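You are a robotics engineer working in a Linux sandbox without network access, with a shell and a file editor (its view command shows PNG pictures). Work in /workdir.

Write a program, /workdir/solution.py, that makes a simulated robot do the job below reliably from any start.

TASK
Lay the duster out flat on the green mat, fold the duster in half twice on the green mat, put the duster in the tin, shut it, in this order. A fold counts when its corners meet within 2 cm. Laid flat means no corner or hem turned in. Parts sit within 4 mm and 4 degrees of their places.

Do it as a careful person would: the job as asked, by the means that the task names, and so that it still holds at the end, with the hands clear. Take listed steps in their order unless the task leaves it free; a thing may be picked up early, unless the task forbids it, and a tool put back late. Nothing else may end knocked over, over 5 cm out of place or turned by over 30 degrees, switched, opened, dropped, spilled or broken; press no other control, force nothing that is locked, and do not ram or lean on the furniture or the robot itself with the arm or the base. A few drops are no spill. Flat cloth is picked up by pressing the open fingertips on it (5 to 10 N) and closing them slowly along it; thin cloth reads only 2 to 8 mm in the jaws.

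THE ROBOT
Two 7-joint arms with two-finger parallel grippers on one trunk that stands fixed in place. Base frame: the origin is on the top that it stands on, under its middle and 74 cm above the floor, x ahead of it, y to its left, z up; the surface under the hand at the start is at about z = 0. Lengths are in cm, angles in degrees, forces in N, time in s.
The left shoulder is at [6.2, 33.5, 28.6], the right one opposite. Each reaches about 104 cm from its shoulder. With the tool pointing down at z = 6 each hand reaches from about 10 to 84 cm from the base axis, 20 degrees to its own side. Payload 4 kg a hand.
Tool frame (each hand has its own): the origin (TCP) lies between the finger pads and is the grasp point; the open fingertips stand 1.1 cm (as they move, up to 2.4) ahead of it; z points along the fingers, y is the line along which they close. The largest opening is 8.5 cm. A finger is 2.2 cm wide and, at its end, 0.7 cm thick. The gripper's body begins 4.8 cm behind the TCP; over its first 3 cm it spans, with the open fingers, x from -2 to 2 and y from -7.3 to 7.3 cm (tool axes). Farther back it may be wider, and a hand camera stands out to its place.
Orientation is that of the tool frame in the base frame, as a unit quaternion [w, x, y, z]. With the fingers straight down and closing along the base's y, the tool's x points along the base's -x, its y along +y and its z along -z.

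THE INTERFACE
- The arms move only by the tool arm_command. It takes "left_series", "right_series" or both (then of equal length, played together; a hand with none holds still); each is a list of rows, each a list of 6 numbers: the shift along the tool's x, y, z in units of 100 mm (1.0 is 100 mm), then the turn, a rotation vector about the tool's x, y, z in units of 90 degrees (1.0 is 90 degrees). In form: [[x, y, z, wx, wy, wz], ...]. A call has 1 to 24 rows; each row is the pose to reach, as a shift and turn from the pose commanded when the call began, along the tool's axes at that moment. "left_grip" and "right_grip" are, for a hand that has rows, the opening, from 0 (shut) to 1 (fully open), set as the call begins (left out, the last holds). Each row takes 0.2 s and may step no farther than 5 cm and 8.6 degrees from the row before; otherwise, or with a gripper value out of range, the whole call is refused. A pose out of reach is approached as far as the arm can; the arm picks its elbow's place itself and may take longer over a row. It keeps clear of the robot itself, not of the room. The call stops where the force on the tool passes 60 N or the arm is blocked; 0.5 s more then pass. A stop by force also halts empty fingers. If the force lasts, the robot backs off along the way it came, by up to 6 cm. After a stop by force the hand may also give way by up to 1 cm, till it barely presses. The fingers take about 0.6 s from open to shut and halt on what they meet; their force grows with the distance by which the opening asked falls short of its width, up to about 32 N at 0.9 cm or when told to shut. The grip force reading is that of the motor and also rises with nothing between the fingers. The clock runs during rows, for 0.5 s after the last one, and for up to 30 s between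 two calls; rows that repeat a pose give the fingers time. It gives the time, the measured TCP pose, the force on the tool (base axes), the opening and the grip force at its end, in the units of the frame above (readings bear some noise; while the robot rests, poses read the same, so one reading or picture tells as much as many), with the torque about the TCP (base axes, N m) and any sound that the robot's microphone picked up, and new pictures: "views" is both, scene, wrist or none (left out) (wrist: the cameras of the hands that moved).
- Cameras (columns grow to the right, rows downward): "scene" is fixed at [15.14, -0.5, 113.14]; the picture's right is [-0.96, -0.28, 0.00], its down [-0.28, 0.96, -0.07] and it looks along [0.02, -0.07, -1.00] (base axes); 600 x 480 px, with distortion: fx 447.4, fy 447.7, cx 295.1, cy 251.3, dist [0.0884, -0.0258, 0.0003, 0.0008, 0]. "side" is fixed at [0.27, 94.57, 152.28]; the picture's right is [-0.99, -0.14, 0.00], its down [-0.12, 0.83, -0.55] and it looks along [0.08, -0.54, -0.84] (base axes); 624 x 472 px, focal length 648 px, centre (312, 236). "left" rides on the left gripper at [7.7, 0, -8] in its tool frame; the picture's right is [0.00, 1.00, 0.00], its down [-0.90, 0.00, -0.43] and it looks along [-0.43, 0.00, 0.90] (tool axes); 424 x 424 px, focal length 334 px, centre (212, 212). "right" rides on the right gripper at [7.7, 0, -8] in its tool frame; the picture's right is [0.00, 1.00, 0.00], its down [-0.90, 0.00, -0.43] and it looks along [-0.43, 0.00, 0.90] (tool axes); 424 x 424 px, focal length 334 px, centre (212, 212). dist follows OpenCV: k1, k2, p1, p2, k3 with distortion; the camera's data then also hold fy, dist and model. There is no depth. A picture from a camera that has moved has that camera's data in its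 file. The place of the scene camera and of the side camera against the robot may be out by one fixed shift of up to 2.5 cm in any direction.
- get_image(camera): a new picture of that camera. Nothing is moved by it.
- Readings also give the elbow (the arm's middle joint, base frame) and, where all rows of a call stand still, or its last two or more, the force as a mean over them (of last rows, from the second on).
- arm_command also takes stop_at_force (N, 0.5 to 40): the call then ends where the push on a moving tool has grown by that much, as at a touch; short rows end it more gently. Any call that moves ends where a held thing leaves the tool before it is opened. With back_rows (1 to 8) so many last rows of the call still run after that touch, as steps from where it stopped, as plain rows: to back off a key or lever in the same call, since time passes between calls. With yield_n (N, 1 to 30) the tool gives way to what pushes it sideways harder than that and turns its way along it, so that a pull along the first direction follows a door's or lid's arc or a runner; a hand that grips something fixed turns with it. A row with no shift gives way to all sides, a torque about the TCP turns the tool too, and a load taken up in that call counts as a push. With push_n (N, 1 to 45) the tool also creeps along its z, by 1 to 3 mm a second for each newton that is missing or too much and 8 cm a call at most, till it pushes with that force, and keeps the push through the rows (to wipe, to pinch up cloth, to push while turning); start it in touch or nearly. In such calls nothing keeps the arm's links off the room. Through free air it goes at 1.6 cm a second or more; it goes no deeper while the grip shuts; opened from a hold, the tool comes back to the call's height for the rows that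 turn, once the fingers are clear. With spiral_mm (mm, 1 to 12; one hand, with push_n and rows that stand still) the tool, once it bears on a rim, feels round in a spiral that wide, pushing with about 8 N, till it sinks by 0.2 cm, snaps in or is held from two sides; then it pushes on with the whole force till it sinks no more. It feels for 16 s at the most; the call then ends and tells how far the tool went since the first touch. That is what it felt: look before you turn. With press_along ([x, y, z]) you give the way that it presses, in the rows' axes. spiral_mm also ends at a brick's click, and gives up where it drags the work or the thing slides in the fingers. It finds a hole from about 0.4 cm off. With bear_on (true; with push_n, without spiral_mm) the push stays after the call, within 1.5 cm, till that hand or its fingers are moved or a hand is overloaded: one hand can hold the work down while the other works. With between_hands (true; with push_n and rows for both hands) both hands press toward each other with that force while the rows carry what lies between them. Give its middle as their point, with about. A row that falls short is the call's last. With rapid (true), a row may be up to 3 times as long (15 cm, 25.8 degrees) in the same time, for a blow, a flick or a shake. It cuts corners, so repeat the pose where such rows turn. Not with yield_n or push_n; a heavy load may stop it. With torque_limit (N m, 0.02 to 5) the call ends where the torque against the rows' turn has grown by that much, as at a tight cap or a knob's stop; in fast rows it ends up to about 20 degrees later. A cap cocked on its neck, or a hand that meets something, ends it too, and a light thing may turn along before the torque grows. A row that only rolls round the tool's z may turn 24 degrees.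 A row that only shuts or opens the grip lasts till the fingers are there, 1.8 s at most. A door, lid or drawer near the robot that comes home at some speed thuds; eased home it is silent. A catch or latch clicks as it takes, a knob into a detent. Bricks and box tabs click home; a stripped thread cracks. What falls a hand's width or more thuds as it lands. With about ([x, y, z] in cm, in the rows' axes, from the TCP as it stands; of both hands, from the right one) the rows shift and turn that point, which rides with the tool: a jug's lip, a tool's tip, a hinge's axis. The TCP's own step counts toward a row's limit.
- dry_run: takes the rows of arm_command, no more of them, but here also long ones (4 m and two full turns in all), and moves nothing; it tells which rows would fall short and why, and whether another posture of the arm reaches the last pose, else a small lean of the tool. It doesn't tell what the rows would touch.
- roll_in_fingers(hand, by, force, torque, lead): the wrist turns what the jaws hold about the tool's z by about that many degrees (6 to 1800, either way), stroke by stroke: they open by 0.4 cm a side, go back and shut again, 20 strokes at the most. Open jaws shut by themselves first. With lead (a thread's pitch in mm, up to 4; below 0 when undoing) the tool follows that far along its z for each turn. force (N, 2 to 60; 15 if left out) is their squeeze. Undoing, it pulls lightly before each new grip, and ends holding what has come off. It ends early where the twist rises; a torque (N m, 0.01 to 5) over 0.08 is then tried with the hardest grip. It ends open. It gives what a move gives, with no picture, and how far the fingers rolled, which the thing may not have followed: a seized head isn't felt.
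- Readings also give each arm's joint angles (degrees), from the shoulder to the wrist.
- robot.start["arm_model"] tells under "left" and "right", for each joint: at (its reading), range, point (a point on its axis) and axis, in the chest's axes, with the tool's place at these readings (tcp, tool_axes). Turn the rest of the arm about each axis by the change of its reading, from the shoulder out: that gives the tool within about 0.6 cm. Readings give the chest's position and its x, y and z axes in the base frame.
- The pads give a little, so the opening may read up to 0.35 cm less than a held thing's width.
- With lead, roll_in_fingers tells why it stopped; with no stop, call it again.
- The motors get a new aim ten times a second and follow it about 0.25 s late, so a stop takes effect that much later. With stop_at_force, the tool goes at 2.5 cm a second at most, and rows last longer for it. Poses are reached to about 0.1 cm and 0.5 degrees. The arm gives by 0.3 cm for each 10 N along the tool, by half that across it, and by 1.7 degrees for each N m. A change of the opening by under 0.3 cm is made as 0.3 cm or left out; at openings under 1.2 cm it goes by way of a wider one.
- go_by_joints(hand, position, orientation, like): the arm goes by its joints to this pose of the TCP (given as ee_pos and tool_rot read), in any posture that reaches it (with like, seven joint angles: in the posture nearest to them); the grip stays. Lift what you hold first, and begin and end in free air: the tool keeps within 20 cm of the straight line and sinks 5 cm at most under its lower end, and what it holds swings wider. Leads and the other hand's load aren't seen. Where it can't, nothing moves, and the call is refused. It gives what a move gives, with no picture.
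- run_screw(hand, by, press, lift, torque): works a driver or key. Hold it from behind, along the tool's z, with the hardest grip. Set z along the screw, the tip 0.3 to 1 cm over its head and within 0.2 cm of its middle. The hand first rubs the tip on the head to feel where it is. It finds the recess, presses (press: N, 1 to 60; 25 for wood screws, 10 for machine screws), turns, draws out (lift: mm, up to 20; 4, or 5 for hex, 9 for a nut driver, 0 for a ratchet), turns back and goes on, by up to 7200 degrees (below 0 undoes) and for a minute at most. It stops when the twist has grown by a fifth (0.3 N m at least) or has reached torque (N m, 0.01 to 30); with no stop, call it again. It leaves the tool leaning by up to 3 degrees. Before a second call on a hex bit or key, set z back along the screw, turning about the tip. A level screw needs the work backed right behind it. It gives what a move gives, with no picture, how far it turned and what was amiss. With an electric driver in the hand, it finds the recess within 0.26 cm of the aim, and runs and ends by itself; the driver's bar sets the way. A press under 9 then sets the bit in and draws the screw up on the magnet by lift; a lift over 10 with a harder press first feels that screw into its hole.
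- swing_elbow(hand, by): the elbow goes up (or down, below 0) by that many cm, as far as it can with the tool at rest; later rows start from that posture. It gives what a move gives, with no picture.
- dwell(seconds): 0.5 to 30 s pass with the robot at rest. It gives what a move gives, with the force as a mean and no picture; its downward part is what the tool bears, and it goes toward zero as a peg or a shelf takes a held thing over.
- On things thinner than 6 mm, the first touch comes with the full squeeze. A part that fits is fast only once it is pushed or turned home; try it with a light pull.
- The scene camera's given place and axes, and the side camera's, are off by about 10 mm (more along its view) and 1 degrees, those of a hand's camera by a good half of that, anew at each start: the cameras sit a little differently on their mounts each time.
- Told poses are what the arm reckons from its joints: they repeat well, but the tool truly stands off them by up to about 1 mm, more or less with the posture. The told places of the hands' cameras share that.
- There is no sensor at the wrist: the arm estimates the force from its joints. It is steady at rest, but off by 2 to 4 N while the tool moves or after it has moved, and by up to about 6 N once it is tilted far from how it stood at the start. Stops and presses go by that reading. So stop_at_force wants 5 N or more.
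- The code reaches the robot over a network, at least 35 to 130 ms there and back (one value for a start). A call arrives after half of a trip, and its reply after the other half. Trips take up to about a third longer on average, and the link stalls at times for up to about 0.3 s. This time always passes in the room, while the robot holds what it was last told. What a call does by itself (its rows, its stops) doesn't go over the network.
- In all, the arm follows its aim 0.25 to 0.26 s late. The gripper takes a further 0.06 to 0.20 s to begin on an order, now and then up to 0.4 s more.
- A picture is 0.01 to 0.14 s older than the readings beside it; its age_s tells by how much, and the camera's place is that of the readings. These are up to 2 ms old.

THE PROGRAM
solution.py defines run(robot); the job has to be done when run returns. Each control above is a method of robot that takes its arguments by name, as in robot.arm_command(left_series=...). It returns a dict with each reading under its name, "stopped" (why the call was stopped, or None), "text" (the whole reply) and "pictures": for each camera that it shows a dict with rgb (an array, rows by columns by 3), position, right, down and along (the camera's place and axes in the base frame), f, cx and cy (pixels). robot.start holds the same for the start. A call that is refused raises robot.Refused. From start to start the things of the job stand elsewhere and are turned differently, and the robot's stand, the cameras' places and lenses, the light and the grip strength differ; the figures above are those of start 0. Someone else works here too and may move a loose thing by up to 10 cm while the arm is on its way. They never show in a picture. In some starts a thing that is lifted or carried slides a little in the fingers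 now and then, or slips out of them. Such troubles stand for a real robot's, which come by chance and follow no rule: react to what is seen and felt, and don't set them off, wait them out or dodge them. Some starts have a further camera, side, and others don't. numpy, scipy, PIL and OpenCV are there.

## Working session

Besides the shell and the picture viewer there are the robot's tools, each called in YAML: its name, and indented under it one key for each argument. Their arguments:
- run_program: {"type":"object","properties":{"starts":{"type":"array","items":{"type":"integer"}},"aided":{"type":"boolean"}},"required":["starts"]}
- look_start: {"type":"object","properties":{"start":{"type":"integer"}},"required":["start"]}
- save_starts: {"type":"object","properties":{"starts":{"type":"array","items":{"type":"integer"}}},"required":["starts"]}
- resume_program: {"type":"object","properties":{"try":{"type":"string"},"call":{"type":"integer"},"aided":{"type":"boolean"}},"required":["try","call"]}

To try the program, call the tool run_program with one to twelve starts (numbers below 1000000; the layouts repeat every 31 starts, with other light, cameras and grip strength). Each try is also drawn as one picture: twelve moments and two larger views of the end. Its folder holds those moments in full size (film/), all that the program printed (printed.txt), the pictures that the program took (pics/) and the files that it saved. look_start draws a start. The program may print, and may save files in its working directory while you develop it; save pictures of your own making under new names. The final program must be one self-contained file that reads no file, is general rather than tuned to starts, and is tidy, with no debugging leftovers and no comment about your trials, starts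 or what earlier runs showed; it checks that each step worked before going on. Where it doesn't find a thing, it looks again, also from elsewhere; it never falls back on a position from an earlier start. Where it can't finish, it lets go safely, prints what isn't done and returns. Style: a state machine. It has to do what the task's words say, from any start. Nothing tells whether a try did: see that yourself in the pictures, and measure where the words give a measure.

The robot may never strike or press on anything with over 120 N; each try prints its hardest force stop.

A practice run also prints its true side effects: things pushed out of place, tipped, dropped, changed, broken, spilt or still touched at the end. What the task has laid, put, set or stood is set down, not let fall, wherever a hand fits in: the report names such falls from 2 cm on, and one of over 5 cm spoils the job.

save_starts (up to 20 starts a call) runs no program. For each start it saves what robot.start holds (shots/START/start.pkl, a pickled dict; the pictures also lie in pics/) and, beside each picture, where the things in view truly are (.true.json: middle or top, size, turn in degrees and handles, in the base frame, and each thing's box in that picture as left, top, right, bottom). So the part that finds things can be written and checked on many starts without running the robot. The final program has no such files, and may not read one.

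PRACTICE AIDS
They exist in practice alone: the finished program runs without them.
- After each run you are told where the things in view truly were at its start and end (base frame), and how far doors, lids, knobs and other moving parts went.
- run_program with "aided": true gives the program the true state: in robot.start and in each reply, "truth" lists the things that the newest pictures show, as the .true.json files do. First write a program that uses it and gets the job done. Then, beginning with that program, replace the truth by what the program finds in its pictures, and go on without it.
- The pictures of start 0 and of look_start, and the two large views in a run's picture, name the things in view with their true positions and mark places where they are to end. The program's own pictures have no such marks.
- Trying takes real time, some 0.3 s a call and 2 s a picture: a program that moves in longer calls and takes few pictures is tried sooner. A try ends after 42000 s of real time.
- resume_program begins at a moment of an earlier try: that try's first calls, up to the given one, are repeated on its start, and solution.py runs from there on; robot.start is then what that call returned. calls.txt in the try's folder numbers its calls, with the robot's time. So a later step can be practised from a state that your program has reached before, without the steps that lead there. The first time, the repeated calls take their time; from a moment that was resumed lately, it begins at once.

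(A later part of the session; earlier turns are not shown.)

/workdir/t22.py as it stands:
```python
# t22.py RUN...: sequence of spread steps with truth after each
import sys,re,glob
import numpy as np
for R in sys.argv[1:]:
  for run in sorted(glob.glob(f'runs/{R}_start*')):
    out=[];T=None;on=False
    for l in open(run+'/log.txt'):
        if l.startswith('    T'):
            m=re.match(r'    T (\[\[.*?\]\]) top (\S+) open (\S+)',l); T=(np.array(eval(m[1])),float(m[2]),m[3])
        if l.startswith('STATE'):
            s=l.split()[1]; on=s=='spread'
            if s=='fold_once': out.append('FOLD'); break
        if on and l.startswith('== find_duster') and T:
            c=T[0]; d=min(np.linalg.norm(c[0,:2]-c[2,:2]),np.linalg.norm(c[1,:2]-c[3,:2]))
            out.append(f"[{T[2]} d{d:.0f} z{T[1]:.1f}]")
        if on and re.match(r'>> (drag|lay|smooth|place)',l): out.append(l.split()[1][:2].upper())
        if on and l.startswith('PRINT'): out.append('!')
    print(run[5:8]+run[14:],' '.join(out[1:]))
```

run_program:
  starts: [155,157,158,160,161,162,163,165,167,169,173,181]
  aided: true

```text
start 155: the program ran to its end; ended at 567 s after 256 calls; force stops 0; side effects: none; picture: runs/045_start155/film.png
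truly, at the start (base frame, cm): duster middle [10.2, -13.2, 2.0], its own corners [[6.0, -10.5, 0.1], [10.5, -23.5, 0.1], [14.7, -23.5, 0.1], [12.4, -1.9, 0.3]], 33% lying open; green mat top [15.0, 17.0, 0.2], turned -90.0 degrees; tin top [44.9, -7.2, 0.4], turned 54.0 degrees; tin middle [44.9, -7.2, 2.5], turned 54.0 degrees; tin lid middle [33.5, -42.2, 1.8], turned 7.0 degrees
truly, at the end (base frame, cm): duster middle [20.8, 13.6, 0.7], its own corners [[19.9, 2.1, 0.3], [8.5, 23.9, 0.3], [32.5, 27.0, 0.3], [31.3, 1.3, 1.8]], 73% lying open; green mat top [15.0, 17.0, 0.2], turned -90.0 degrees; tin top [51.2, -17.1, 0.4], turned 54.0 degrees; tin middle [51.2, -17.1, 2.5], turned 54.0 degrees; tin lid middle [33.5, -42.2, 1.8], turned 7.0 degrees; new screen middle [24.0, 46.5, 1.3], turned -90.0 degrees; screen rest middle [23.5, 46.5, 0.6], turned -90.0 degrees; yellow scrap tray middle [8.0, 45.5, 1.3], turned -90.0 degrees; keypad phone leaflet middle [43.4, 64.0, 13.3], turned -90.0 degrees
ENOUGH

start 157: the program ran to its end; ended at 491 s after 215 calls; force stops 0; side effects: none; picture: runs/045_start157/film.png
truly, at the start (base frame, cm): duster middle [5.7, -14.9, 1.7], its own corners [[2.1, -11.6, 0.1], [3.3, -24.8, 0.1], [6.3, -25.8, 1.2], [14.4, -6.0, 0.1]], 36% lying open; green mat top [15.0, 17.0, 0.2], turned -90.0 degrees; tin top [42.1, -11.9, 0.4], turned -159.0 degrees; tin middle [42.1, -11.9, 2.5], turned -159.0 degrees; tin lid middle [27.0, -42.7, 1.8], turned 136.0 degrees
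truly, at the end (base frame, cm): duster middle [42.4, -14.1, 1.3], its own corners [[35.3, -11.4, 0.7], [34.7, -10.5, 0.5], [33.6, -14.2, 1.6], [34.2, -15.7, 1.7]], 23% lying open; green mat top [15.0, 17.0, 0.2], turned -90.0 degrees; tin top [42.3, -12.0, 0.4], turned -159.0 degrees; tin middle [42.3, -12.0, 2.5], turned -159.0 degrees; tin lid middle [27.0, -42.7, 1.8], turned 136.0 degrees; red battery cover middle [17.5, 64.0, 2.4], turned -90.0 degrees; inner frame middle [17.5, 64.0, 2.4], turned -90.0 degrees; keypad phone leaflet middle [43.4, 64.0, 13.3], turned -90.0 degrees; new screen middle [24.0, 46.5, 1.3], turned -90.0 degrees; screen rest middle [23.5, 46.5, 0.6], turned -90.0 degrees; yellow scrap tray middle [8.0, 45.5, 1.3], turned -90.0 degrees
ENOUGH

start 158: the program ran to its end; ended at 525 s after 230 calls; force stops 0; side effects: none; picture: runs/045_start158/film.png
truly, at the start (base frame, cm): duster middle [9.8, -16.3, 1.7], its own corners [[6.0, -12.4, 0.1], [7.4, -27.2, 0.3], [13.6, -26.5, 0.1], [16.1, -3.4, 0.2]], 40% lying open; green mat top [15.0, 17.0, 0.2], turned -90.0 degrees; tin top [40.0, -9.5, 0.4], turned 107.0 degrees; tin middle [40.0, -9.5, 2.5], turned 107.0 degrees; tin lid middle [31.8, -34.5, 1.8], turned 77.0 degrees
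truly, at the end (base frame, cm): duster middle [40.2, -11.7, 0.9], its own corners [[32.3, -7.7, 1.1], [31.9, -7.3, 0.9], [30.9, -9.1, 1.0], [31.5, -11.1, 1.2]], 27% lying open; green mat top [15.0, 17.0, 0.2], turned -90.0 degrees; tin top [40.2, -9.5, 0.4], turned 106.0 degrees; tin middle [40.2, -9.5, 2.5], turned 106.0 degrees; tin lid middle [31.8, -34.5, 1.8], turned 77.0 degrees; keypad phone leaflet middle [43.4, 64.0, 13.3], turned -90.0 degrees; new screen middle [24.0, 46.5, 1.3], turned -90.0 degrees; screen rest middle [23.5, 46.5, 0.6], turned -90.0 degrees; yellow scrap tray middle [8.0, 45.5, 1.3], turned -90.0 degrees
ENOUGH

start 160: the program ran to its end; ended at 522 s after 229 calls; force stops 0; side effects: none; picture: runs/045_start160/film.png
truly, at the start (base frame, cm): duster middle [7.7, -16.3, 1.8], its own corners [[2.5, -15.2, 0.1], [7.8, -26.5, 0.1], [8.5, -26.4, 0.5], [12.1, -3.9, 0.1]], 30% lying open; green mat top [15.0, 17.0, 0.2], turned -90.0 degrees; tin top [45.0, -8.5, 0.4], turned -13.0 degrees; tin middle [45.0, -8.5, 2.5], turned -13.0 degrees; tin lid middle [37.2, -36.5, 1.8], turned -63.0 degrees
truly, at the end (base frame, cm): duster middle [43.1, -9.6, 1.1], its own corners [[37.3, -2.9, 2.5], [37.3, -2.7, 2.3], [37.2, -3.1, 1.9], [36.8, -4.5, 1.8]], 26% lying open; green mat top [15.0, 17.0, 0.2], turned -90.0 degrees; tin top [45.1, -8.5, 0.4], turned -13.0 degrees; tin middle [45.1, -8.5, 2.5], turned -13.0 degrees; tin lid middle [37.2, -36.5, 1.8], turned -63.0 degrees; red battery cover middle [17.5, 64.0, 2.4], turned -90.0 degrees; inner frame middle [17.5, 64.0, 2.4], turned -90.0 degrees; red faceplate middle [17.5, 64.0, 1.9], turned -90.0 degrees; keypad phone leaflet middle [43.4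, 64.0, 13.3], turned -90.0 degrees; new screen middle [24.0, 46.5, 1.3], turned -90.0 degrees; screen rest middle [23.5, 46.5, 0.6], turned -90.0 degrees; yellow scrap tray middle [8.0, 45.5, 1.3], turned -90.0 degrees
ENOUGH

start 161: the program ran to its end; ended at 549 s after 266 calls; force stops 0; side effects: none; picture: runs/045_start161/film.png
truly, at the start (base frame, cm): duster middle [9.7, -14.6, 1.7], its own corners [[7.0, -12.4, 0.1], [9.1, -23.9, 0.1], [10.9, -25.6, 0.1], [14.6, -5.8, 0.1]], 33% lying open; green mat top [15.0, 17.0, 0.2], turned -90.0 degrees; tin top [38.6, -15.1, 0.4], turned -76.0 degrees; tin middle [38.6, -15.1, 2.5], turned -76.0 degrees; tin lid middle [33.2, -42.3, 1.8], turned 5.0 degrees
truly, at the end (base frame, cm): duster middle [41.3, -17.2, 1.7], its own corners [[35.1, -12.1, 0.6], [36.3, -10.8, 0.6], [35.3, -13.8, 0.7], [35.2, -14.7, 0.6]], 20% lying open; green mat top [15.0, 17.0, 0.2], turned -90.0 degrees; tin top [38.6, -15.1, 0.4], turned -76.0 degrees; tin middle [38.6, -15.1, 2.5], turned -76.0 degrees; tin lid middle [33.2, -42.3, 1.8], turned 5.0 degrees; red battery cover middle [17.5, 64.0, 2.4], turned -90.0 degrees; inner frame middle [17.5, 64.0, 2.4], turned -90.0 degrees; keypad phone leaflet middle [43.4, 64.0, 13.3], turned -90.0 degrees; new screen middle [24.0, 46.5, 1.3], turned -90.0 degrees; screen rest middle [23.5, 46.5, 0.6], turned -90.0 degrees; yellow scrap tray middle [8.0, 45.5, 1.3], turned -90.0 degrees
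ENOUGH

start 162: the program ran to its end; ended at 592 s after 277 calls; force stops 0; side effects: none; picture: runs/045_start162/film.png
truly, at the start (base frame, cm): duster middle [9.1, -15.8, 1.7], its own corners [[3.7, -15.0, 0.1], [9.0, -26.4, 0.1], [13.0, -25.5, 0.3], [14.0, -2.2, 0.5]], 38% lying open; green mat top [15.0, 17.0, 0.2], turned -90.0 degrees; tin top [48.3, -1.7, 0.4], turned 23.0 degrees; tin middle [48.3, -1.7, 2.5], turned 23.0 degrees; tin lid middle [38.9, -34.9, 1.8], turned 36.0 degrees
truly, at the end (base frame, cm): duster middle [50.8, -2.2, 1.8], its own corners [[44.8, 0.8, 1.9], [45.1, 5.4, 1.5], [44.1, 4.0, 0.9], [44.9, -3.7, 0.7]], 20% lying open; green mat top [15.0, 17.0, 0.2], turned -90.0 degrees; tin top [48.4, -1.6, 0.4], turned 23.0 degrees; tin middle [48.4, -1.6, 2.5], turned 23.0 degrees; tin lid middle [38.9, -34.9, 1.8], turned 36.0 degrees; red battery cover middle [17.5, 64.0, 2.4], turned -90.0 degrees; inner frame middle [17.5, 64.0, 2.4], turned -90.0 degrees; keypad phone leaflet middle [43.4, 64.0, 13.3], turned -90.0 degrees; new screen middle [24.0, 46.5, 1.3], turned -90.0 degrees; screen rest middle [23.5, 46.5, 0.6], turned -90.0 degrees; yellow scrap tray middle [8.0, 45.5, 1.3], turned -90.0 degrees
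ENOUGH

start 163: the program ran to its end; ended at 535 s after 247 calls; force stops 0; side effects: none; picture: runs/045_start163/film.png
truly, at the start (base frame, cm): duster middle [9.6, -16.4, 2.0], its own corners [[4.8, -12.3, 0.2], [8.7, -26.4, 0.5], [11.3, -25.2, 2.4], [14.7, -4.0, 0.2]], 33% lying open; green mat top [15.0, 17.0, 0.2], turned -90.0 degrees; tin top [34.8, -1.1, 0.6], turned 165.0 degrees; tin middle [34.8, -1.2, 2.7], turned 165.0 degrees; tin lid middle [37.7, -36.8, 1.8], turned -156.0 degrees
truly, at the end (base frame, cm): duster middle [36.2, -9.8, 1.8], its own corners [[30.9, -2.1, 1.1], [31.6, -2.7, 0.7], [30.6, -7.1, 0.6], [30.9, -9.2, 0.7]], 20% lying open; green mat top [15.0, 17.0, 0.2], turned -90.0 degrees; tin top [34.8, -5.2, 0.6], turned 164.0 degrees; tin middle [34.9, -5.2, 2.7], turned 164.0 degrees; tin lid middle [37.7, -36.8, 1.8], turned -156.0 degrees; red battery cover middle [17.5, 64.0, 2.4], turned -90.0 degrees; inner frame middle [17.5, 64.0, 2.4], turned -90.0 degrees; keypad phone leaflet middle [43.4, 64.0, 13.3], turned -90.0 degrees; new screen middle [24.0, 46.5, 1.3], turned -90.0 degrees; screen rest middle [23.5, 46.5, 0.6], turned -90.0 degrees; yellow scrap tray middle [8.0, 45.5, 1.3], turned -90.0 degrees
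ENOUGH

start 165: the program ran to its end; ended at 526 s after 229 calls; force stops 0; side effects: none; picture: runs/045_start165/film.png
truly, at the start (base frame, cm): duster middle [7.4, -15.2, 1.6], its own corners [[7.5, -13.6, 0.1], [4.7, -24.4, 0.4], [7.4, -26.1, 0.1], [15.8, -4.5, 0.1]], 36% lying open; green mat top [15.0, 17.0, 0.2], turned -90.0 degrees; tin top [42.0, -10.4, 0.4], turned 20.0 degrees; tin middle [42.0, -10.4, 2.5], turned 20.0 degrees; tin lid middle [32.5, -38.0, 1.8], turned -82.0 degrees
truly, at the end (base frame, cm): duster middle [42.1, -12.9, 0.9], its own corners [[33.3, -10.8, 1.6], [33.0, -10.8, 0.9], [33.2, -10.8, 0.7], [33.4, -11.5, 0.6]], 25% lying open; green mat top [15.0, 17.0, 0.2], turned -90.0 degrees; tin top [42.1, -10.5, 0.4], turned 20.0 degrees; tin middle [42.1, -10.5, 2.5], turned 20.0 degrees; tin lid middle [32.5, -38.0, 1.8], turned -82.0 degrees; red battery cover middle [17.5, 64.0, 2.4], turned -90.0 degrees; inner frame middle [17.5, 64.0, 2.4], turned -90.0 degrees; keypad phone leaflet middle [43.4, 64.0, 13.3], turned -90.0 degrees; new screen middle [24.0, 46.5, 1.3], turned -90.0 degrees; screen rest middle [23.5, 46.5, 0.6], turned -90.0 degrees; yellow scrap tray middle [8.0, 45.5, 1.3], turned -90.0 degrees
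ENOUGH

start 167: the program ran to its end; ended at 509 s after 222 calls; force stops 0; side effects: none; picture: runs/045_start167/film.png
truly, at the start (base frame, cm): duster middle [9.6, -16.7, 1.7], its own corners [[4.2, -14.1, 0.1], [10.2, -26.0, 0.5], [14.6, -26.5, 0.1], [15.7, -4.3, 0.1]], 40% lying open; green mat top [15.0, 17.0, 0.2], turned -90.0 degrees; tin top [46.4, -12.5, 0.4], turned 16.0 degrees; tin middle [46.4, -12.5, 2.5], turned 16.0 degrees; tin lid middle [38.1, -39.3, 1.8], turned 62.0 degrees
truly, at the end (base frame, cm): duster middle [46.1, -14.6, 0.9], its own corners [[37.4, -10.9, 1.3], [37.4, -10.5, 0.9], [37.2, -11.7, 1.0], [37.7, -13.7, 1.4]], 27% lying open; green mat top [15.0, 17.0, 0.2], turned -90.0 degrees; tin top [46.6, -12.6, 0.4], turned 16.0 degrees; tin middle [46.6, -12.6, 2.5], turned 16.0 degrees; tin lid middle [38.1, -39.3, 1.8], turned 62.0 degrees; red battery cover middle [17.5, 64.0, 2.4], turned -90.0 degrees; inner frame middle [17.5, 64.0, 2.4], turned -90.0 degrees; keypad phone leaflet middle [43.4, 64.0, 13.3], turned -90.0 degrees; new screen middle [24.0, 46.5, 1.3], turned -90.0 degrees; screen rest middle [23.5, 46.5, 0.6], turned -90.0 degrees; yellow scrap tray middle [8.0, 45.5, 1.3], turned -90.0 degrees
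ENOUGH

start 169: the program ran to its end; ended at 507 s after 227 calls; force stops 0; side effects: none; picture: runs/045_start169/film.png
truly, at the start (base frame, cm): duster middle [11.2, -17.8, 1.9], its own corners [[6.4, -14.6, 0.1], [10.1, -27.7, 0.6], [17.0, -27.5, 0.2], [15.0, -5.8, 0.2]], 35% lying open; green mat top [15.0, 17.0, 0.2], turned -90.0 degrees; tin top [42.4, -2.8, 0.5], turned -135.0 degrees; tin middle [42.5, -2.8, 2.6], turned -135.0 degrees; tin lid middle [23.4, -43.1, 1.8], turned 97.0 degrees
truly, at the end (base frame, cm): duster middle [41.3, -5.9, 1.6], its own corners [[39.9, 1.2, 2.1], [41.1, 2.4, 1.5], [39.3, 2.2, 1.1], [37.4, 1.2, 1.2]], 22% lying open; green mat top [15.0, 17.0, 0.2], turned -90.0 degrees; tin top [42.6, -2.9, 0.5], turned -134.0 degrees; tin middle [42.6, -2.9, 2.6], turned -134.0 degrees; tin lid middle [23.4, -43.1, 1.8], turned 97.0 degrees; keypad phone leaflet middle [43.4, 64.0, 13.3], turned -90.0 degrees; new screen middle [24.0, 46.5, 1.3], turned -90.0 degrees; screen rest middle [23.5, 46.5, 0.6], turned -90.0 degrees; yellow scrap tray middle [8.0, 45.5, 1.3], turned -90.0 degrees
ENOUGH

start 173: the program ran to its end; ended at 516 s after 253 calls; force stops 0; side effects: none; picture: runs/045_start173/film.png
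truly, at the start (base frame, cm): duster middle [5.9, -16.4, 1.6], its own corners [[1.4, -11.7, 0.1], [3.3, -25.5, 0.5], [10.5, -27.0, 2.5], [10.3, -3.1, 0.1]], 38% lying open; green mat top [15.0, 17.0, 0.2], turned -90.0 degrees; tin top [48.5, 1.0, 0.4], turned -90.0 degrees; tin middle [48.5, 1.0, 2.5], turned -90.0 degrees; tin lid middle [31.1, -39.0, 1.8], turned -119.0 degrees
truly, at the end (base frame, cm): duster middle [21.0, 15.9, 1.1], its own corners [[14.2, 21.9, 1.2], [14.1, 22.3, 0.7], [13.7, 21.7, 0.6], [14.1, 20.6, 0.3]], 24% lying open; green mat top [15.0, 17.0, 0.2], turned -90.0 degrees; tin top [48.7, 1.0, 0.4], turned -90.0 degrees; tin middle [48.7, 1.0, 2.5], turned -90.0 degrees; tin lid middle [31.1, -39.0, 1.8], turned -119.0 degrees; keypad phone leaflet middle [43.4, 64.0, 13.3], turned -90.0 degrees; new screen middle [24.0, 46.5, 1.3], turned -90.0 degrees; screen rest middle [23.5, 46.5, 0.6], turned -90.0 degrees; yellow scrap tray middle [8.0, 45.5, 1.3], turned -90.0 degrees
ENOUGH

start 181: the program ran to its end; ended at 475 s after 218 calls; force stops 0; side effects: none; picture: runs/045_start181/film.png
truly, at the start (base frame, cm): duster middle [4.6, -17.1, 2.0], its own corners [[0.2, -12.2, 0.1], [1.0, -27.2, 0.1], [7.6, -26.9, 0.1], [11.6, -5.5, 0.2]], 34% lying open; green mat top [15.0, 17.0, 0.2], turned -90.0 degrees; tin top [37.7, -10.6, 0.4], turned 24.0 degrees; tin middle [37.7, -10.6, 2.5], turned 24.0 degrees; tin lid middle [35.0, -40.6, 1.8], turned 131.0 degrees
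truly, at the end (base frame, cm): duster middle [37.7, -12.5, 0.9], its own corners [[28.8, -10.2, 0.9], [28.5, -10.3, 0.7], [28.5, -10.6, 0.7], [29.2, -12.4, 0.7]], 26% lying open; green mat top [15.0, 17.0, 0.2], turned -90.0 degrees; tin top [37.7, -10.7, 0.4], turned 24.0 degrees; tin middle [37.7, -10.7, 2.5], turned 24.0 degrees; tin lid middle [35.0, -40.6, 1.8], turned 131.0 degrees; red battery cover middle [17.5, 64.0, 2.4], turned -90.0 degrees; inner frame middle [17.5, 64.0, 2.4], turned -90.0 degrees; keypad phone leaflet middle [43.4, 64.0, 13.3], turned -90.0 degrees; new screen middle [24.0, 46.5, 1.3], turned -90.0 degrees; screen rest middle [23.5, 46.5, 0.6], turned -90.0 degrees; yellow scrap tray middle [8.0, 45.5, 1.3], turned -90.0 degrees
ENOUGH
```

```bash
cd /workdir; cp -r dev dev_045; python3 t19.py 045; python3 t29.py 045; python3 t22.py 045 | cut -c1-220
```

```text
155              
157 9.0/4.8      f1 [ 0.0  0.0][-0.4 -0.2] | fol 1.1 [-0.1  0.7][-0.1  0.7][-0.1 -0.4] z0.2 | tin 5.4 [ 2.3  4.7][ 2.3  4.7][-0.0  1.6] at[-8.9 -0.6]
158 9.0/4.8      f1 [ 0.1 -0.1][-0.2 -0.4] | fol 0.9 [ 0.4 -0.3][ 0.1  0.5][ 0.0 -0.3] z0.6
160 9.0/4.8      f1 [ 0.3 -0.3][ 0.0 -0.3] | fol 1.4 [ 0.0 -0.9][-0.1 -0.1][ 0.0 -0.5] z1.1 | tin 1.9 [ 0.1  1.7][ 0.1  1.9][ 0.1  1.5] at[-9.0  2.0]
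161 9.0/4.8      f1 [ 0.1 -0.1][-0.2  0.3] | fol 0.8 [ 0.3 -0.1][ 0.2  0.5][ 0.0 -0.2] z0.4
162 9.0/4.8      f1 [ 3.5 -1.2][ 0.1  1.4] | fol 4.4 [ 3.4  2.2][ 2.0 -1.5][ 0.2  1.6] z1.7
163 9.0/4.8      f1 [ 0.0  0.0][ 0.0 -0.2] | fol 1.4 [ 0.3 -0.4][ 0.2  0.2][ 0.0 -0.4] z1.3
165 9.0/4.8      f1 [ 0.2 -0.1][ 0.0 -0.2] | fol 1.2 [ 0.2 -0.3][-0.1  0.1][ 0.0 -0.3] z1.1 | tin 1.2 [ 0.1  0.7][-0.1  0.8][ 0.1  0.7] at[-8.5  2.0]
167 9.0/4.8      f1 [ 0.2 -0.1][ 0.0  0.0] | fol 1.2 [ 0.8  0.6][ 0.2  1.1][ 0.0 -0.1] z0.7 | tin 3.3 [ 0.5  2.8][ 0.6  3.2][ 0.1  2.1] at[-8.9  1.4]
169 9.0/4.8      f1 [ 0.2  0.4][-0.1 -0.4] | fol 2.5 [ 1.2  1.4][ 0.5  1.2][-0.1 -0.5] z1.6 | tin 3.9 [ 1.8  1.7][ 1.8  3.4][ 0.7  2.0] at[-6.6 -0.7]
173 9.0/4.8      f1 [ 0.3 -0.1][ 0.0 -0.3] | fol 1.8 [ 1.1 -0.1][ 0.3  0.6][ 0.1 -0.3] z1.4
181 9.0/4.8      f1 [ 0.0  0.2][ 0.0 -0.3] | fol 0.9 [ 0.5 -0.5][ 0.1  0.1][ 0.0 -0.2] z0.6 | tin 2.2 [ 0.5  2.2][ 0.2  2.2][ 0.1  1.9] at[-8.5  1.9]
157                                    1.1 [-0.1  0.7][-0.1  0.7][-0.1 -0.4] top 2.3 [ 17.9  28.5]
157                                    1.1 [-0.1  0.7][-0.1  0.7][-0.1 -0.4] top 2.3 [ 17.9  28.5]
      PRINT ENOUGH
158                                    0.9 [ 0.4 -0.3][ 0.1  0.5][ 0.0 -0.3] top 2.2 [ 18.3  29.0]
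158  4.0 0.48         0.48             2.0 [-1.2  1.0][-1.5  1.3][-0.9  1.6] top 3.1 [ 13.7  19.5]
      PRINT ENOUGH
160                                    1.4 [ 0.0 -0.9][-0.1 -0.1][ 0.0 -0.5] top 2.0 [ 17.6  28.7]
160                                    1.4 [ 0.0 -0.9][-0.1 -0.1][ 0.0 -0.5] top 2.0 [ 17.6  28.7]
      PRINT ENOUGH
161                                    0.8 [ 0.3 -0.1][ 0.2  0.5][ 0.0 -0.2] top 1.9 [ 17.7  28.5]
161                                    0.8 [ 0.3 -0.1][ 0.2  0.5][ 0.0 -0.2] top 1.9 [ 17.7  28.5]
      PRINT ENOUGH
162                                    4.4 [ 3.4  2.2][ 2.0 -1.5][ 0.2  1.6] top 5.4 [ 18.1  26.6]
162                                    4.4 [ 3.4  2.2][ 2.0 -1.5][ 0.2  1.6] top 5.4 [ 18.1  26.6]
      PRINT ENOUGH
163                                    1.4 [ 0.3 -0.4][ 0.2  0.2][ 0.0 -0.4] top 2.2 [ 17.7  28.5]
163  4.0 0.36         0.21 0.36        3.9 [ 2.8  0.6][ 3.4  1.9][ 0.8  0.7] top 4.4 [ 15.0  19.1]
      PRINT ENOUGH
165                                    1.2 [ 0.2 -0.3][-0.1  0.1][ 0.0 -0.3] top 2.1 [ 17.6  28.6]
165                                    1.2 [ 0.2 -0.3][-0.1  0.1][ 0.0 -0.3] top 2.1 [ 17.6  28.6]
      PRINT ENOUGH
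167                                    1.2 [ 0.8  0.6][ 0.2  1.1][ 0.0 -0.1] top 2.6 [ 17.6  28.5]
167                                    1.2 [ 0.8  0.6][ 0.2  1.1][ 0.0 -0.1] top 2.6 [ 17.6  28.5]
      PRINT ENOUGH
169                                    2.5 [ 1.2  1.4][ 0.5  1.2][-0.1 -0.5] top 2.7 [ 18.0  27.9]
169                                    2.5 [ 1.2  1.4][ 0.5  1.2][-0.1 -0.5] top 2.7 [ 18.0  27.9]
      PRINT ENOUGH
173                                    1.8 [ 1.1 -0.1][ 0.3  0.6][ 0.1 -0.3] top 2.1 [ 17.8  28.6]
      PRINT ENOUGH
181                                    0.9 [ 0.5 -0.5][ 0.1  0.1][ 0.0 -0.2] top 1.9 [ 18.1  28.7]
181                                    0.9 [ 0.5 -0.5][ 0.1  0.1][ 0.0 -0.2] top 1.9 [ 18.1  28.7]
      PRINT ENOUGH
045155 DR [0.66 d23 z4.6] LA [0.98 d37 z1.9] [0.98 d37 z1.6] SM [0.98 d37 z1.6] LA [0.99 d37 z1.5] LA [0.97 d36 z2.4] LA [0.93 d35 z1.9] LA !
045157 DR [0.59 d26 z4.3] LA [0.98 d38 z1.7] PL [0.98 d38 z1.7] FOLD
045158 DR [0.62 d23 z5.0] LA [0.97 d38 z1.7] PL [0.98 d38 z1.7] FOLD
045160 DR [0.73 d25 z3.5] LA [0.95 d38 z1.6] PL [0.95 d37 z1.6] PL [0.96 d38 z1.6] FOLD
045161 DR [0.55 d17 z4.9] LA [0.98 d37 z1.6] [0.99 d38 z1.6] PL [0.98 d38 z1.6] FOLD
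045162 DR [0.65 d23 z3.9] LA [0.98 d36 z1.8] [0.98 d37 z1.5] [0.99 d37 z1.5] PL [0.98 d37 z1.9] SM [0.98 d37 z1.9] SM [0.98 d38 z1.6] FOLD
045163 DR [0.68 d25 z3.2] LA [0.99 d39 z1.3] PL [1.0 d39 z1.3] FOLD
045165 DR [0.65 d22 z3.7] LA [0.98 d39 z1.6] PL [0.98 d39 z1.6] FOLD
045167 DR [0.77 d23 z2.7] LA [0.99 d39 z1.6] PL [0.99 d39 z1.5] FOLD
045169 DR [0.74 d27 z4.1] LA [0.96 d38 z1.6] PL [0.97 d38 z1.6] FOLD
045173 DR [0.74 d24 z3.6] LA [0.98 d38 z1.7] PL [0.98 d38 z1.7] FOLD
045181 DR [0.66 d20 z2.9] LA [0.98 d38 z1.7] PL [0.97 d38 z1.7] FOLD
```

```bash
cd /workdir; cat t29.py; grep -n ">> P\|STATE\|PRINT\|:" runs/045_start161/printed.txt | grep -v "^.*call" | tail -40 | cut -c1-200; ls runs/045_start161; ls runs/045_start161/pics | tail -40 | tr '\n' ' '
```

```text
# packet trials on the mat
import sys,glob,re,ast,numpy as np
np.set_printoptions(precision=1,suppress=True,floatmode='fixed',sign=' ')
for d in sorted(glob.glob(f'runs/{sys.argv[1]}_start*'),key=lambda s:int(s.split('start')[-1])):
    st=None; order=None; pend=False; ws=[]; held=''
    for l in open(d+'/log.txt'):
        if l.startswith('STATE'): st=l.split()[1]; pend=st
        if l.startswith('>> P begin'): pend='P'
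        if l.startswith('>> P held'): held=l[9:].strip()
        if l.startswith('    r ['): w=l.split(' w ')[1].split()[0]
        if l.startswith('== pinch') and order and 'right' in l: ws.append(w)
        if l.startswith('PRINT') and order: print('     ',l.strip()[:100])
        if l.startswith('    T'):
            T=np.array(ast.literal_eval(l[6:l.index(' top')]))
            if pend=='fold_twice':
                near=np.argsort(T[:,1])[:2]; far=np.argsort(T[:,1])[2:]
                order=[near[np.argmin(T[near,2])],near[np.argmax(T[near,2])],far[np.argmax(T[far,2])],far[np.argmin(T[far,2])]]; pend=False
            if pend=='P' and order:
                P=T[order]; D=np.linalg.norm(P[:,None]-P,axis=-1).max(); R=P-P[3]
                print(d[14:].ljust(4),held.ljust(16),' '.join(ws).ljust(16),f'{D:.1f}',''.join(str(r[:2]) for r in R[:3]),'top',l.split(' top ')[1].split()[0],P[3,:2]); pend=False; ws=[]
calls.txt
film
film.png
log.txt
pics
printed.txt
r000.pkl
r002.pkl
r004.pkl
r007.pkl
r009.pkl
r014.pkl
r016.pkl
r019.pkl
r022.pkl
r024.pkl
r033.pkl
r034.pkl
r039.pkl
r041.pkl
r057.pkl
r060.pkl
r071.pkl
r080.pkl
r081.pkl
r083.pkl
r085.pkl
r086.pkl
r087.pkl
r088.pkl
r094.pkl
r096.pkl
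r103.pkl
r110.pkl
r113.pkl
r120.pkl
r122.pkl
r124.pkl
r137.pkl
r146.pkl
r148.pkl
r149.pkl
r150.pkl
r156.pkl
r159.pkl
r168.pkl
r169.pkl
r170.pkl
r171.pkl
r172.pkl
r173.pkl
r174.pkl
r175.pkl
r176.pkl
r177.pkl
r178.pkl
r179.pkl
r180.pkl
r181.pkl
r182.pkl
r183.pkl
r184.pkl
r185.pkl
r186.pkl
r187.pkl
r188.pkl
r189.pkl
r191.pkl
r196.pkl
r197.pkl
r200.pkl
r203.pkl
r212.pkl
r214.pkl
r216.pkl
r226.pkl
r227.pkl
r228.pkl
r231.pkl
r241.pkl
r242.pkl
r243.pkl
r246.pkl
r256.pkl
r257.pkl
r258.pkl
r259.pkl
r260.pkl
r261.pkl
r262.pkl
r263.pkl
r264.pkl
r265.pkl
solution.py
state000.pk
state022.pk
state031.pk
state033.pk
state053.pk
state088.pk
state108.pk
state118.pk
state122.pk
state150.pk
state198.pk
state200.pk
state210.pk
state212.pk
280_right.json 280_right.png 290_right.json 290_right.png 290_scene.json 290_scene.png 291_right.json 291_right.png 291_scene.json 291_scene.png 292_right.json 292_right.png 292_scene.json 292_scene.png 293_right.json 293_right.png 293_scene.json 293_scene.png 294_right.json 294_right.png 295_right.json 295_right.png 295_scene.json 295_scene.png 296_right.json 296_right.png 296_scene.json 296_scene.png 297_right.json 297_right.png 297_scene.json 297_scene.png 298_right.json 298_right.png 298_scene.json 298_scene.png 299_right.json 299_right.png 299_scene.json 299_scene.png 
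```

```bash
cd /workdir; cat c.py; cat pk.py; cat lg.py; cat dev/x3.py; cat dev/spy.py
```

```text
# c.py cols size run n[cam] ... : crop of the scene picture round the duster (or raw wrist with l/r/w)
import sys;from ld import *
cols,H=int(sys.argv[1]),int(sys.argv[2]);ims=[];C=dict(l='left',r='right',s='scene',d='side')
for a in sys.argv[3:]:
    if '_' in a: run=a;continue
    n=int(a.rstrip('lrsdw')); d=ld(run,n); P=d['pictures']
    for c in a.lstrip('0123456789') or 's':
        name=C.get(c) or [k for k in P if k in('left','right')][0]
        if name not in P: ims.append(np.zeros((H,H,3),np.uint8)); continue
        p=P[name]; im=p['rgb'][:,:,::-1]
        if c in 'sd':
            t=[t for t in d['truth'] if t['name']=='duster']; x=np.array(t[0]['centre'] if t else [24,15,0])-p['position']; v=np.array([p['right'],p['down'],p['along']])@x
            u=(int(p['cx']+p['f']*v[0]/v[2]),int(p['cy']+p['f']*v[1]/v[2])); im=cv2.getRectSubPix(np.ascontiguousarray(im),(150,150),u)
        im=np.uint8(255*(cv2.resize(im,(H,H),interpolation=cv2.INTER_AREA if H<im.shape[0] else cv2.INTER_CUBIC)/255.)**.8)
        cv2.putText(im,f'{run[:3]}.{run[9:]} {n}{c}',(3,14),0,.5,(0,0,255),1);ims.append(im)
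while len(ims)%cols: ims.append(0*ims[0])
cv2.imwrite('/workdir/m.png',np.vstack([np.hstack(ims[i:i+cols]) for i in range(0,len(ims),cols)]))
# pk.py RUN : packet close view (hover before stow) and in tin
import sys,glob,re,os,subprocess
args=[];a2=[]
for d in sorted(glob.glob(f'runs/{sys.argv[1]}_start*')):
    L=open(d+'/log.txt').read(); run=os.path.basename(d); have=sorted(int(f[-7:-4]) for f in glob.glob(d+'/r*.pkl'))
    m=re.search(r'STATE stow after call (\d+)',L)
    if not m: continue
    n=[h for h in have if h>int(m[1])]
    args+=[run,f'{n[1]}w']
    m=re.search(r'STATE check_tin after call (\d+)',L)
    if m: args+=[f'{[h for h in have if h>int(m[1])][0]}w']
    else: args+=[f'{have[-1]}w']
subprocess.run(['python3','c.py','6','300']+args)
# compact log: lg.py run from to
import sys,re
L=open(f'/workdir/runs/{sys.argv[1]}/log.txt').read().split('\n');a,b=int(sys.argv[2]),int(sys.argv[3]);n=0;out=''
for l in L:
    m=re.match(r'(\d+) \w+ t=(\S+) real=\d+ (\{.*?\})(.*)',l)
    if m:
        n=int(m[1])
        if a<=n<=b:
            o=re.sub(r"'views': '\w+',? ?|'position.*\]|[{}']",'',m[3]);o=re.sub(r'(\.\d\d)\d+',r'\1',o).replace('stop_at_force','saf').replace('_grip','')
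            rest=re.sub(r"stopped in .*?force on the tool ch[^\[]*",'STOP ',m[4]); rest=re.sub(r"'hardest press.*",'',rest)
            out+=f"\n{n} t{m[2]} {o} "+rest.strip()[:200]
    elif a<=n<=b:
        if re.match(r'    [lr] ',l): out+=' |'+re.sub(r',| q .*','',l.strip()) if len(sys.argv)<5 else ' |'+l.strip().replace(',','')
        elif l.startswith('  margin'): out+=' M'+l.split()[1]
        elif l.startswith('    T'): out+=' '+l.strip().replace(',','') if 'T' in __import__('os').environ else ''
        elif l.startswith('    B'): out+=' '+l.strip().replace(',','')
        else: out+='\n  # '+l[:260]
print(out)

import os, sys, traceback, builtins
ROBOT=None; VIEWS=not os.environ.get('V')
def startno(): return int(os.getcwd().split('start')[-1])
def note(*a): ROBOT.note(*a)
def print(*a): builtins.print(*a); note('PRINT',*a)
def fmt(v):
    if isinstance(v,Rect): return f'R({v.centre.round(2).tolist()} {v.yaw:.1f} {v.size.round(1).tolist()} t{v.top:.1f})'
    if isinstance(v,Tip): return f'Tip({v.place.round(1).tolist()} {v.inward:.0f} q{v.quality:.2f})'
    if isinstance(v,Outline): return f'Outline(a{v.area/784:.3f} open{v.open.mean() if len(v.open) else 0:.2f} {fmt(v.tips)})'
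    if isinstance(v,Pair): return f'Pair(c{v.cost:.1f} along{v.along:.0f} {fmt(v.tips)} {fmt(v.poses)})'
    if isinstance(v,np.ndarray): return str(v.round(1).tolist())
    if isinstance(v,(list,tuple)): return '['+' '.join(fmt(x) for x in v)+']'
    if isinstance(v,dict): return '{'+' '.join(f'{k}:{fmt(x)}' for k,x in v.items())+'}'
    if isinstance(v,(float,np.floating)): return f'{v:.2f}'
    if isinstance(v,(str,int,bool,np.bool_,type(None))): return str(v)
    return '.'
def watch(owner,name,before=False):
    f=globals()[name] if owner is None else getattr(owner,name)
    def g(*a,**k):
        if before: note('>>',name,fmt([x for x in a if not isinstance(x,Outline)]))
        r=f(*a,**k)
        if not before: note('==',name,fmt([x for x in a if not isinstance(x,Outline)]),'->',fmt(r))
        return r
    if owner is None: globals()[name]=g
    else: setattr(owner,name,staticmethod(g) if isinstance(owner.__dict__[name],staticmethod) else g)
_play=Arms.play
def play(self,rows,*a,**k):
    m=self.margin(rows)
    if len(m)>6 or m.min()<1: self.robot.note('  margin',m.min().round(1),'at',m.argmin(),'of',len(m),{h:np.round(r[-1]).tolist() for h,r in rows.items()})
    if m.min()<0.5 and os.environ.get('V'):
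        for i in range(len(m)):
            if m[i]<0.5: builtins.print(self.robot.n+1,i,m[i].round(1),[(h[0],rows[h][i].round().astype(int).tolist(),float(clearance(h,rows[h][i],self.boxes).round(1)[0]),int(joint_margin(h,rows[h][i])[0])) for h in rows])
    if (len(rows)==2 or LIMIT.get('look') and self.holds(next(iter(rows)))) and not a and 'views' not in k and 'push_n' not in k and VIEWS: k['views']='both'
    return _play(self,rows,*a,**k)
Arms.play=play
def dump(job,state):
    sc=job.scene
    _pk.dump(dict(state=state,gains=job.eyes.gains,fixes=job.eyes.fixes,shut=job.arms.shut,duster=sc.duster,
        rects={k:getattr(sc,k) and vars(getattr(sc,k)) for k in('mat','tin','lid')},
        home=job.tin_home and vars(job.tin_home),job={k:v for k,v in vars(job).items() if isinstance(v,(int,bool))}),open(f'state{job.robot.n:03d}.pk','wb'))
def load(job,path):
    d=_pk.load(open(path,'rb')); sc=job.scene
    job.eyes.gains,job.eyes.fixes,job.arms.shut,sc.duster=d['gains'],d['fixes'],d['shut'],d['duster']
    for k,v in d['rects'].items(): setattr(sc,k,v and Rect(**v))
    vars(job).update(d['job']); job.tin_home=d['home'] and Rect(**d['home']); sc.mind(sc.tin,sc.lid); dump(job,d['state']); return d['state']
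class Enough(BaseException): pass
LIMIT=dict(t=900,real=4500)
def staged(name):
    f=getattr(Job,name)
    def g(self):
        if self.arms.reading['time']-self.robot.start['time']>LIMIT['t'] or _tm.time()-self.robot.t0>LIMIT['real']: raise Enough
        note('STATE',name,'after call',self.robot.n,'t',self.arms.reading['time']); dump(self,name)
        if os.environ.get('V'): builtins.print('STATE',name,self.robot.n,self.arms.reading['time'])
        return f(self)
    setattr(Job,name,g)
for _n in LEFT_TO_DO: staged(_n)
for _o,_n in ((Outline,'misfit'),(Outline,'flaws'),(Outline,'differs'),(Scene,'follow'),(Scene,'find_duster'),(Spreader,'plan_lay'),(Hands,'hover'),(Arms,'pinch'),
              (None,'free_place'),(None,'lies_in_tin'),(None,'put_lid_on'),(Scene,'find_knob'),(None,'knob_in'),(None,'resting_place')): watch(_o,_n)
for _o,_n in ((Spreader,'drag'),(Spreader,'lay'),(Spreader,'tug'),(Spreader,'smooth'),(Spreader,'place'),(Spreader,'trail'),(Pair,'take'),(Pair,'stretch'),(Pair,'release'),(Hands,'take'),(Hands,'scoop'),(None,'move_tin'),(None,'take_lid_off'),(Job,'let_go')): watch(_o,_n,True)
def begin(robot):
    global ROBOT
    ROBOT=Spy(robot); return Job(ROBOT)
def guarded(f,*a):
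    try: f(*a)
    except Enough: print('ENOUGH')
    except Exception: print(traceback.format_exc())
def run(robot): guarded(begin(robot).run)


import pickle as _pk, time as _tm
class Spy:
    def __init__(s,r):
        s._r=r; s.start=r.start; s.Refused=r.Refused; s.n=0; s.t0=_tm.time(); s.f=open('log.txt','w'); s.truth={}; s._keep(r.start)
    def note(s,*a): s.f.write(' '.join(map(str,a))+'\n'); s.f.flush()
    def _keep(s,r):
        for t in r.get('truth',[]) or []: s.truth[t['name']]=t if 'centre' in t else s.truth.get(t['name'],t)
        if r.get('pictures'):
            d=dict(r); d['pictures']={c:dict(p,rgb=cv2.imencode('.png',p['rgb'])[1]) for c,p in r['pictures'].items()}
            _pk.dump(d,open(f'r{s.n:03d}.pkl','wb'))
            for t in r.get('truth',[]) or []:
                if t['name'][:3]=='tin' and 'centre' in t: s.note('    B',t['name'],t['centre'],t['yaw'],t['tilt'])
                if t['name']=='duster': s.note('    T',t['own_corners'],'top',t['top_z'],'open',t['lies_open'],{k:v for k,v in t.items() if k not in('name','own_corners','top_z','lies_open','corners','box','centre')} or '')
    def __getattr__(s,name):
        def f(**k):
            s.n+=1
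            try: r=getattr(s._r,name)(**k)
            except s.Refused as e: s.note(s.n,name,'REFUSED',e); raise
            o={a:b for a,b in k.items() if not a.endswith('series') and a not in('press_along','orientation','like') and b!='none'}
            s.note(s.n,name[:4],f"t={r.get('time')} real={_tm.time()-s.t0:.0f}",o,(r.get('stopped') or '')[:110], r['text'][:300] if name=='dry_run' else [l for l in r['text'].split('\n') if 'reach' in l or not l.startswith(('time','left','right','chest')) and 'stopped' not in l] or '')
            for h in HANDS:
                if (h+'_series' in k or k.get('hand')==h) and h+'_ee_pos' in r:
                    s.note('   ',h[0],r[h+'_ee_pos'],'F',r[h+'_wrist_force'],*(('M',r[h+'_wrist_torque']) if 'push_n' in k else ()),'w',r[h+'_grip_width'],r[h+'_finger_force'],'q',[round(x) for x in r[h+'_joint angles']],'e',[round(x) for x in r[h+'_elbow']])
            s._keep(r)
            return r
        return f
```

```bash
cd /workdir; for s in 157 158 160 161 162 163 165 167 169 173 181; do echo == $s; awk '/STATE check_folds/{f=1} f' runs/045_start$s/log.txt | grep -A0 "STATE\|>> P held\|^    T" | awk '/STATE/{print; getline; print} />> P held/{print; getline; print}' | cut -c1-130 | sed 's/ open.*//' ; done
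```

```text
== 157
STATE check_folds after call 174 t 404.8
--
STATE put_back after call 176 t 407.9
--
STATE put_back after call 186 t 432.9
--
STATE stow after call 188 t 435.6
--
>> P held 5.0 0.41
--
STATE check_tin after call 213 t 488.2
--
== 158
STATE check_folds after call 173 t 398.9
--
>> P held 4.0 0.48
--
STATE put_back after call 194 t 453.0
--
STATE put_back after call 203 t 472.4
--
STATE stow after call 205 t 475.3
--
>> P held 5.0 0.53
--
== 160
STATE check_folds after call 187 t 422.4
--
STATE put_back after call 192 t 445.7
--
STATE put_back after call 201 t 465.9
--
STATE stow after call 203 t 469.0
--
>> P held 4.0 0.48
--
STATE check_tin after call 227 t 519.2
--
== 161
STATE check_folds after call 198 t 432.9
--
STATE put_back after call 200 t 436.2
--
STATE put_back after call 210 t 457.5
--
STATE stow after call 212 t 460.3
--
>> P held 4.0 0.4
--
== 162
STATE check_folds after call 239 t 514.4
--
STATE put_back after call 241 t 517.4
--
STATE put_back after call 250 t 537.5
--
STATE stow after call 252 t 540.4
--
>> P held 5.0 0.36
--
== 163
STATE check_folds after call 176 t 402.5
--
>> P held 4.0 0.36
--
STATE put_back after call 211 t 462.9
--
STATE put_back after call 220 t 481.9
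--
STATE stow after call 222 t 484.6
--
>> P held 5.0 0.63
--
== 165
STATE check_folds after call 180 t 422.8
--
STATE put_back after call 182 t 426.1
--
STATE put_back after call 190 t 448.4
--
STATE put_back after call 201 t 468.6
--
STATE stow after call 203 t 471.4
--
>> P held 4.0 0.48
--
STATE check_tin after call 227 t 523.1
--
== 167
STATE check_folds after call 181 t 423.3
--
STATE put_back after call 184 t 427.2
--
STATE put_back after call 194 t 452.2
--
STATE stow after call 196 t 455.0
--
>> P held 4.0 0.52
--
STATE check_tin after call 220 t 506.3
--
== 169
STATE check_folds after call 177 t 405.1
--
STATE put_back after call 179 t 409.8
--
STATE put_back after call 187 t 431.1
--
STATE put_back after call 198 t 451.1
--
STATE stow after call 200 t 453.8
--
>> P held 5.0 0.43
--
STATE check_tin after call 225 t 504.8
--
== 173
STATE check_folds after call 175 t 384.4
--
>> P held 4.0 0.36
--
STATE put_back after call 244 t 496.4
--
== 181
STATE check_folds after call 178 t 394.6
--
STATE put_back after call 180 t 397.9
--
STATE put_back after call 190 t 419.8
--
STATE stow after call 192 t 422.5
--
>> P held 4.0 0.37
--
STATE check_tin after call 216 t 472.2
--
```

```bash
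cd /workdir; python3 c.py 6 280 045_start157 `ls runs/045_start157/r*.pkl | tail -14 | head -12 | sed 's/.*r0*\([0-9]*\).pkl/\1w/'` 045_start161 `ls runs/045_start161/r*.pkl | tail -12 | sed 's/.*r0*\([0-9]*\).pkl/\1w/'`
```

```text
(no output)
```

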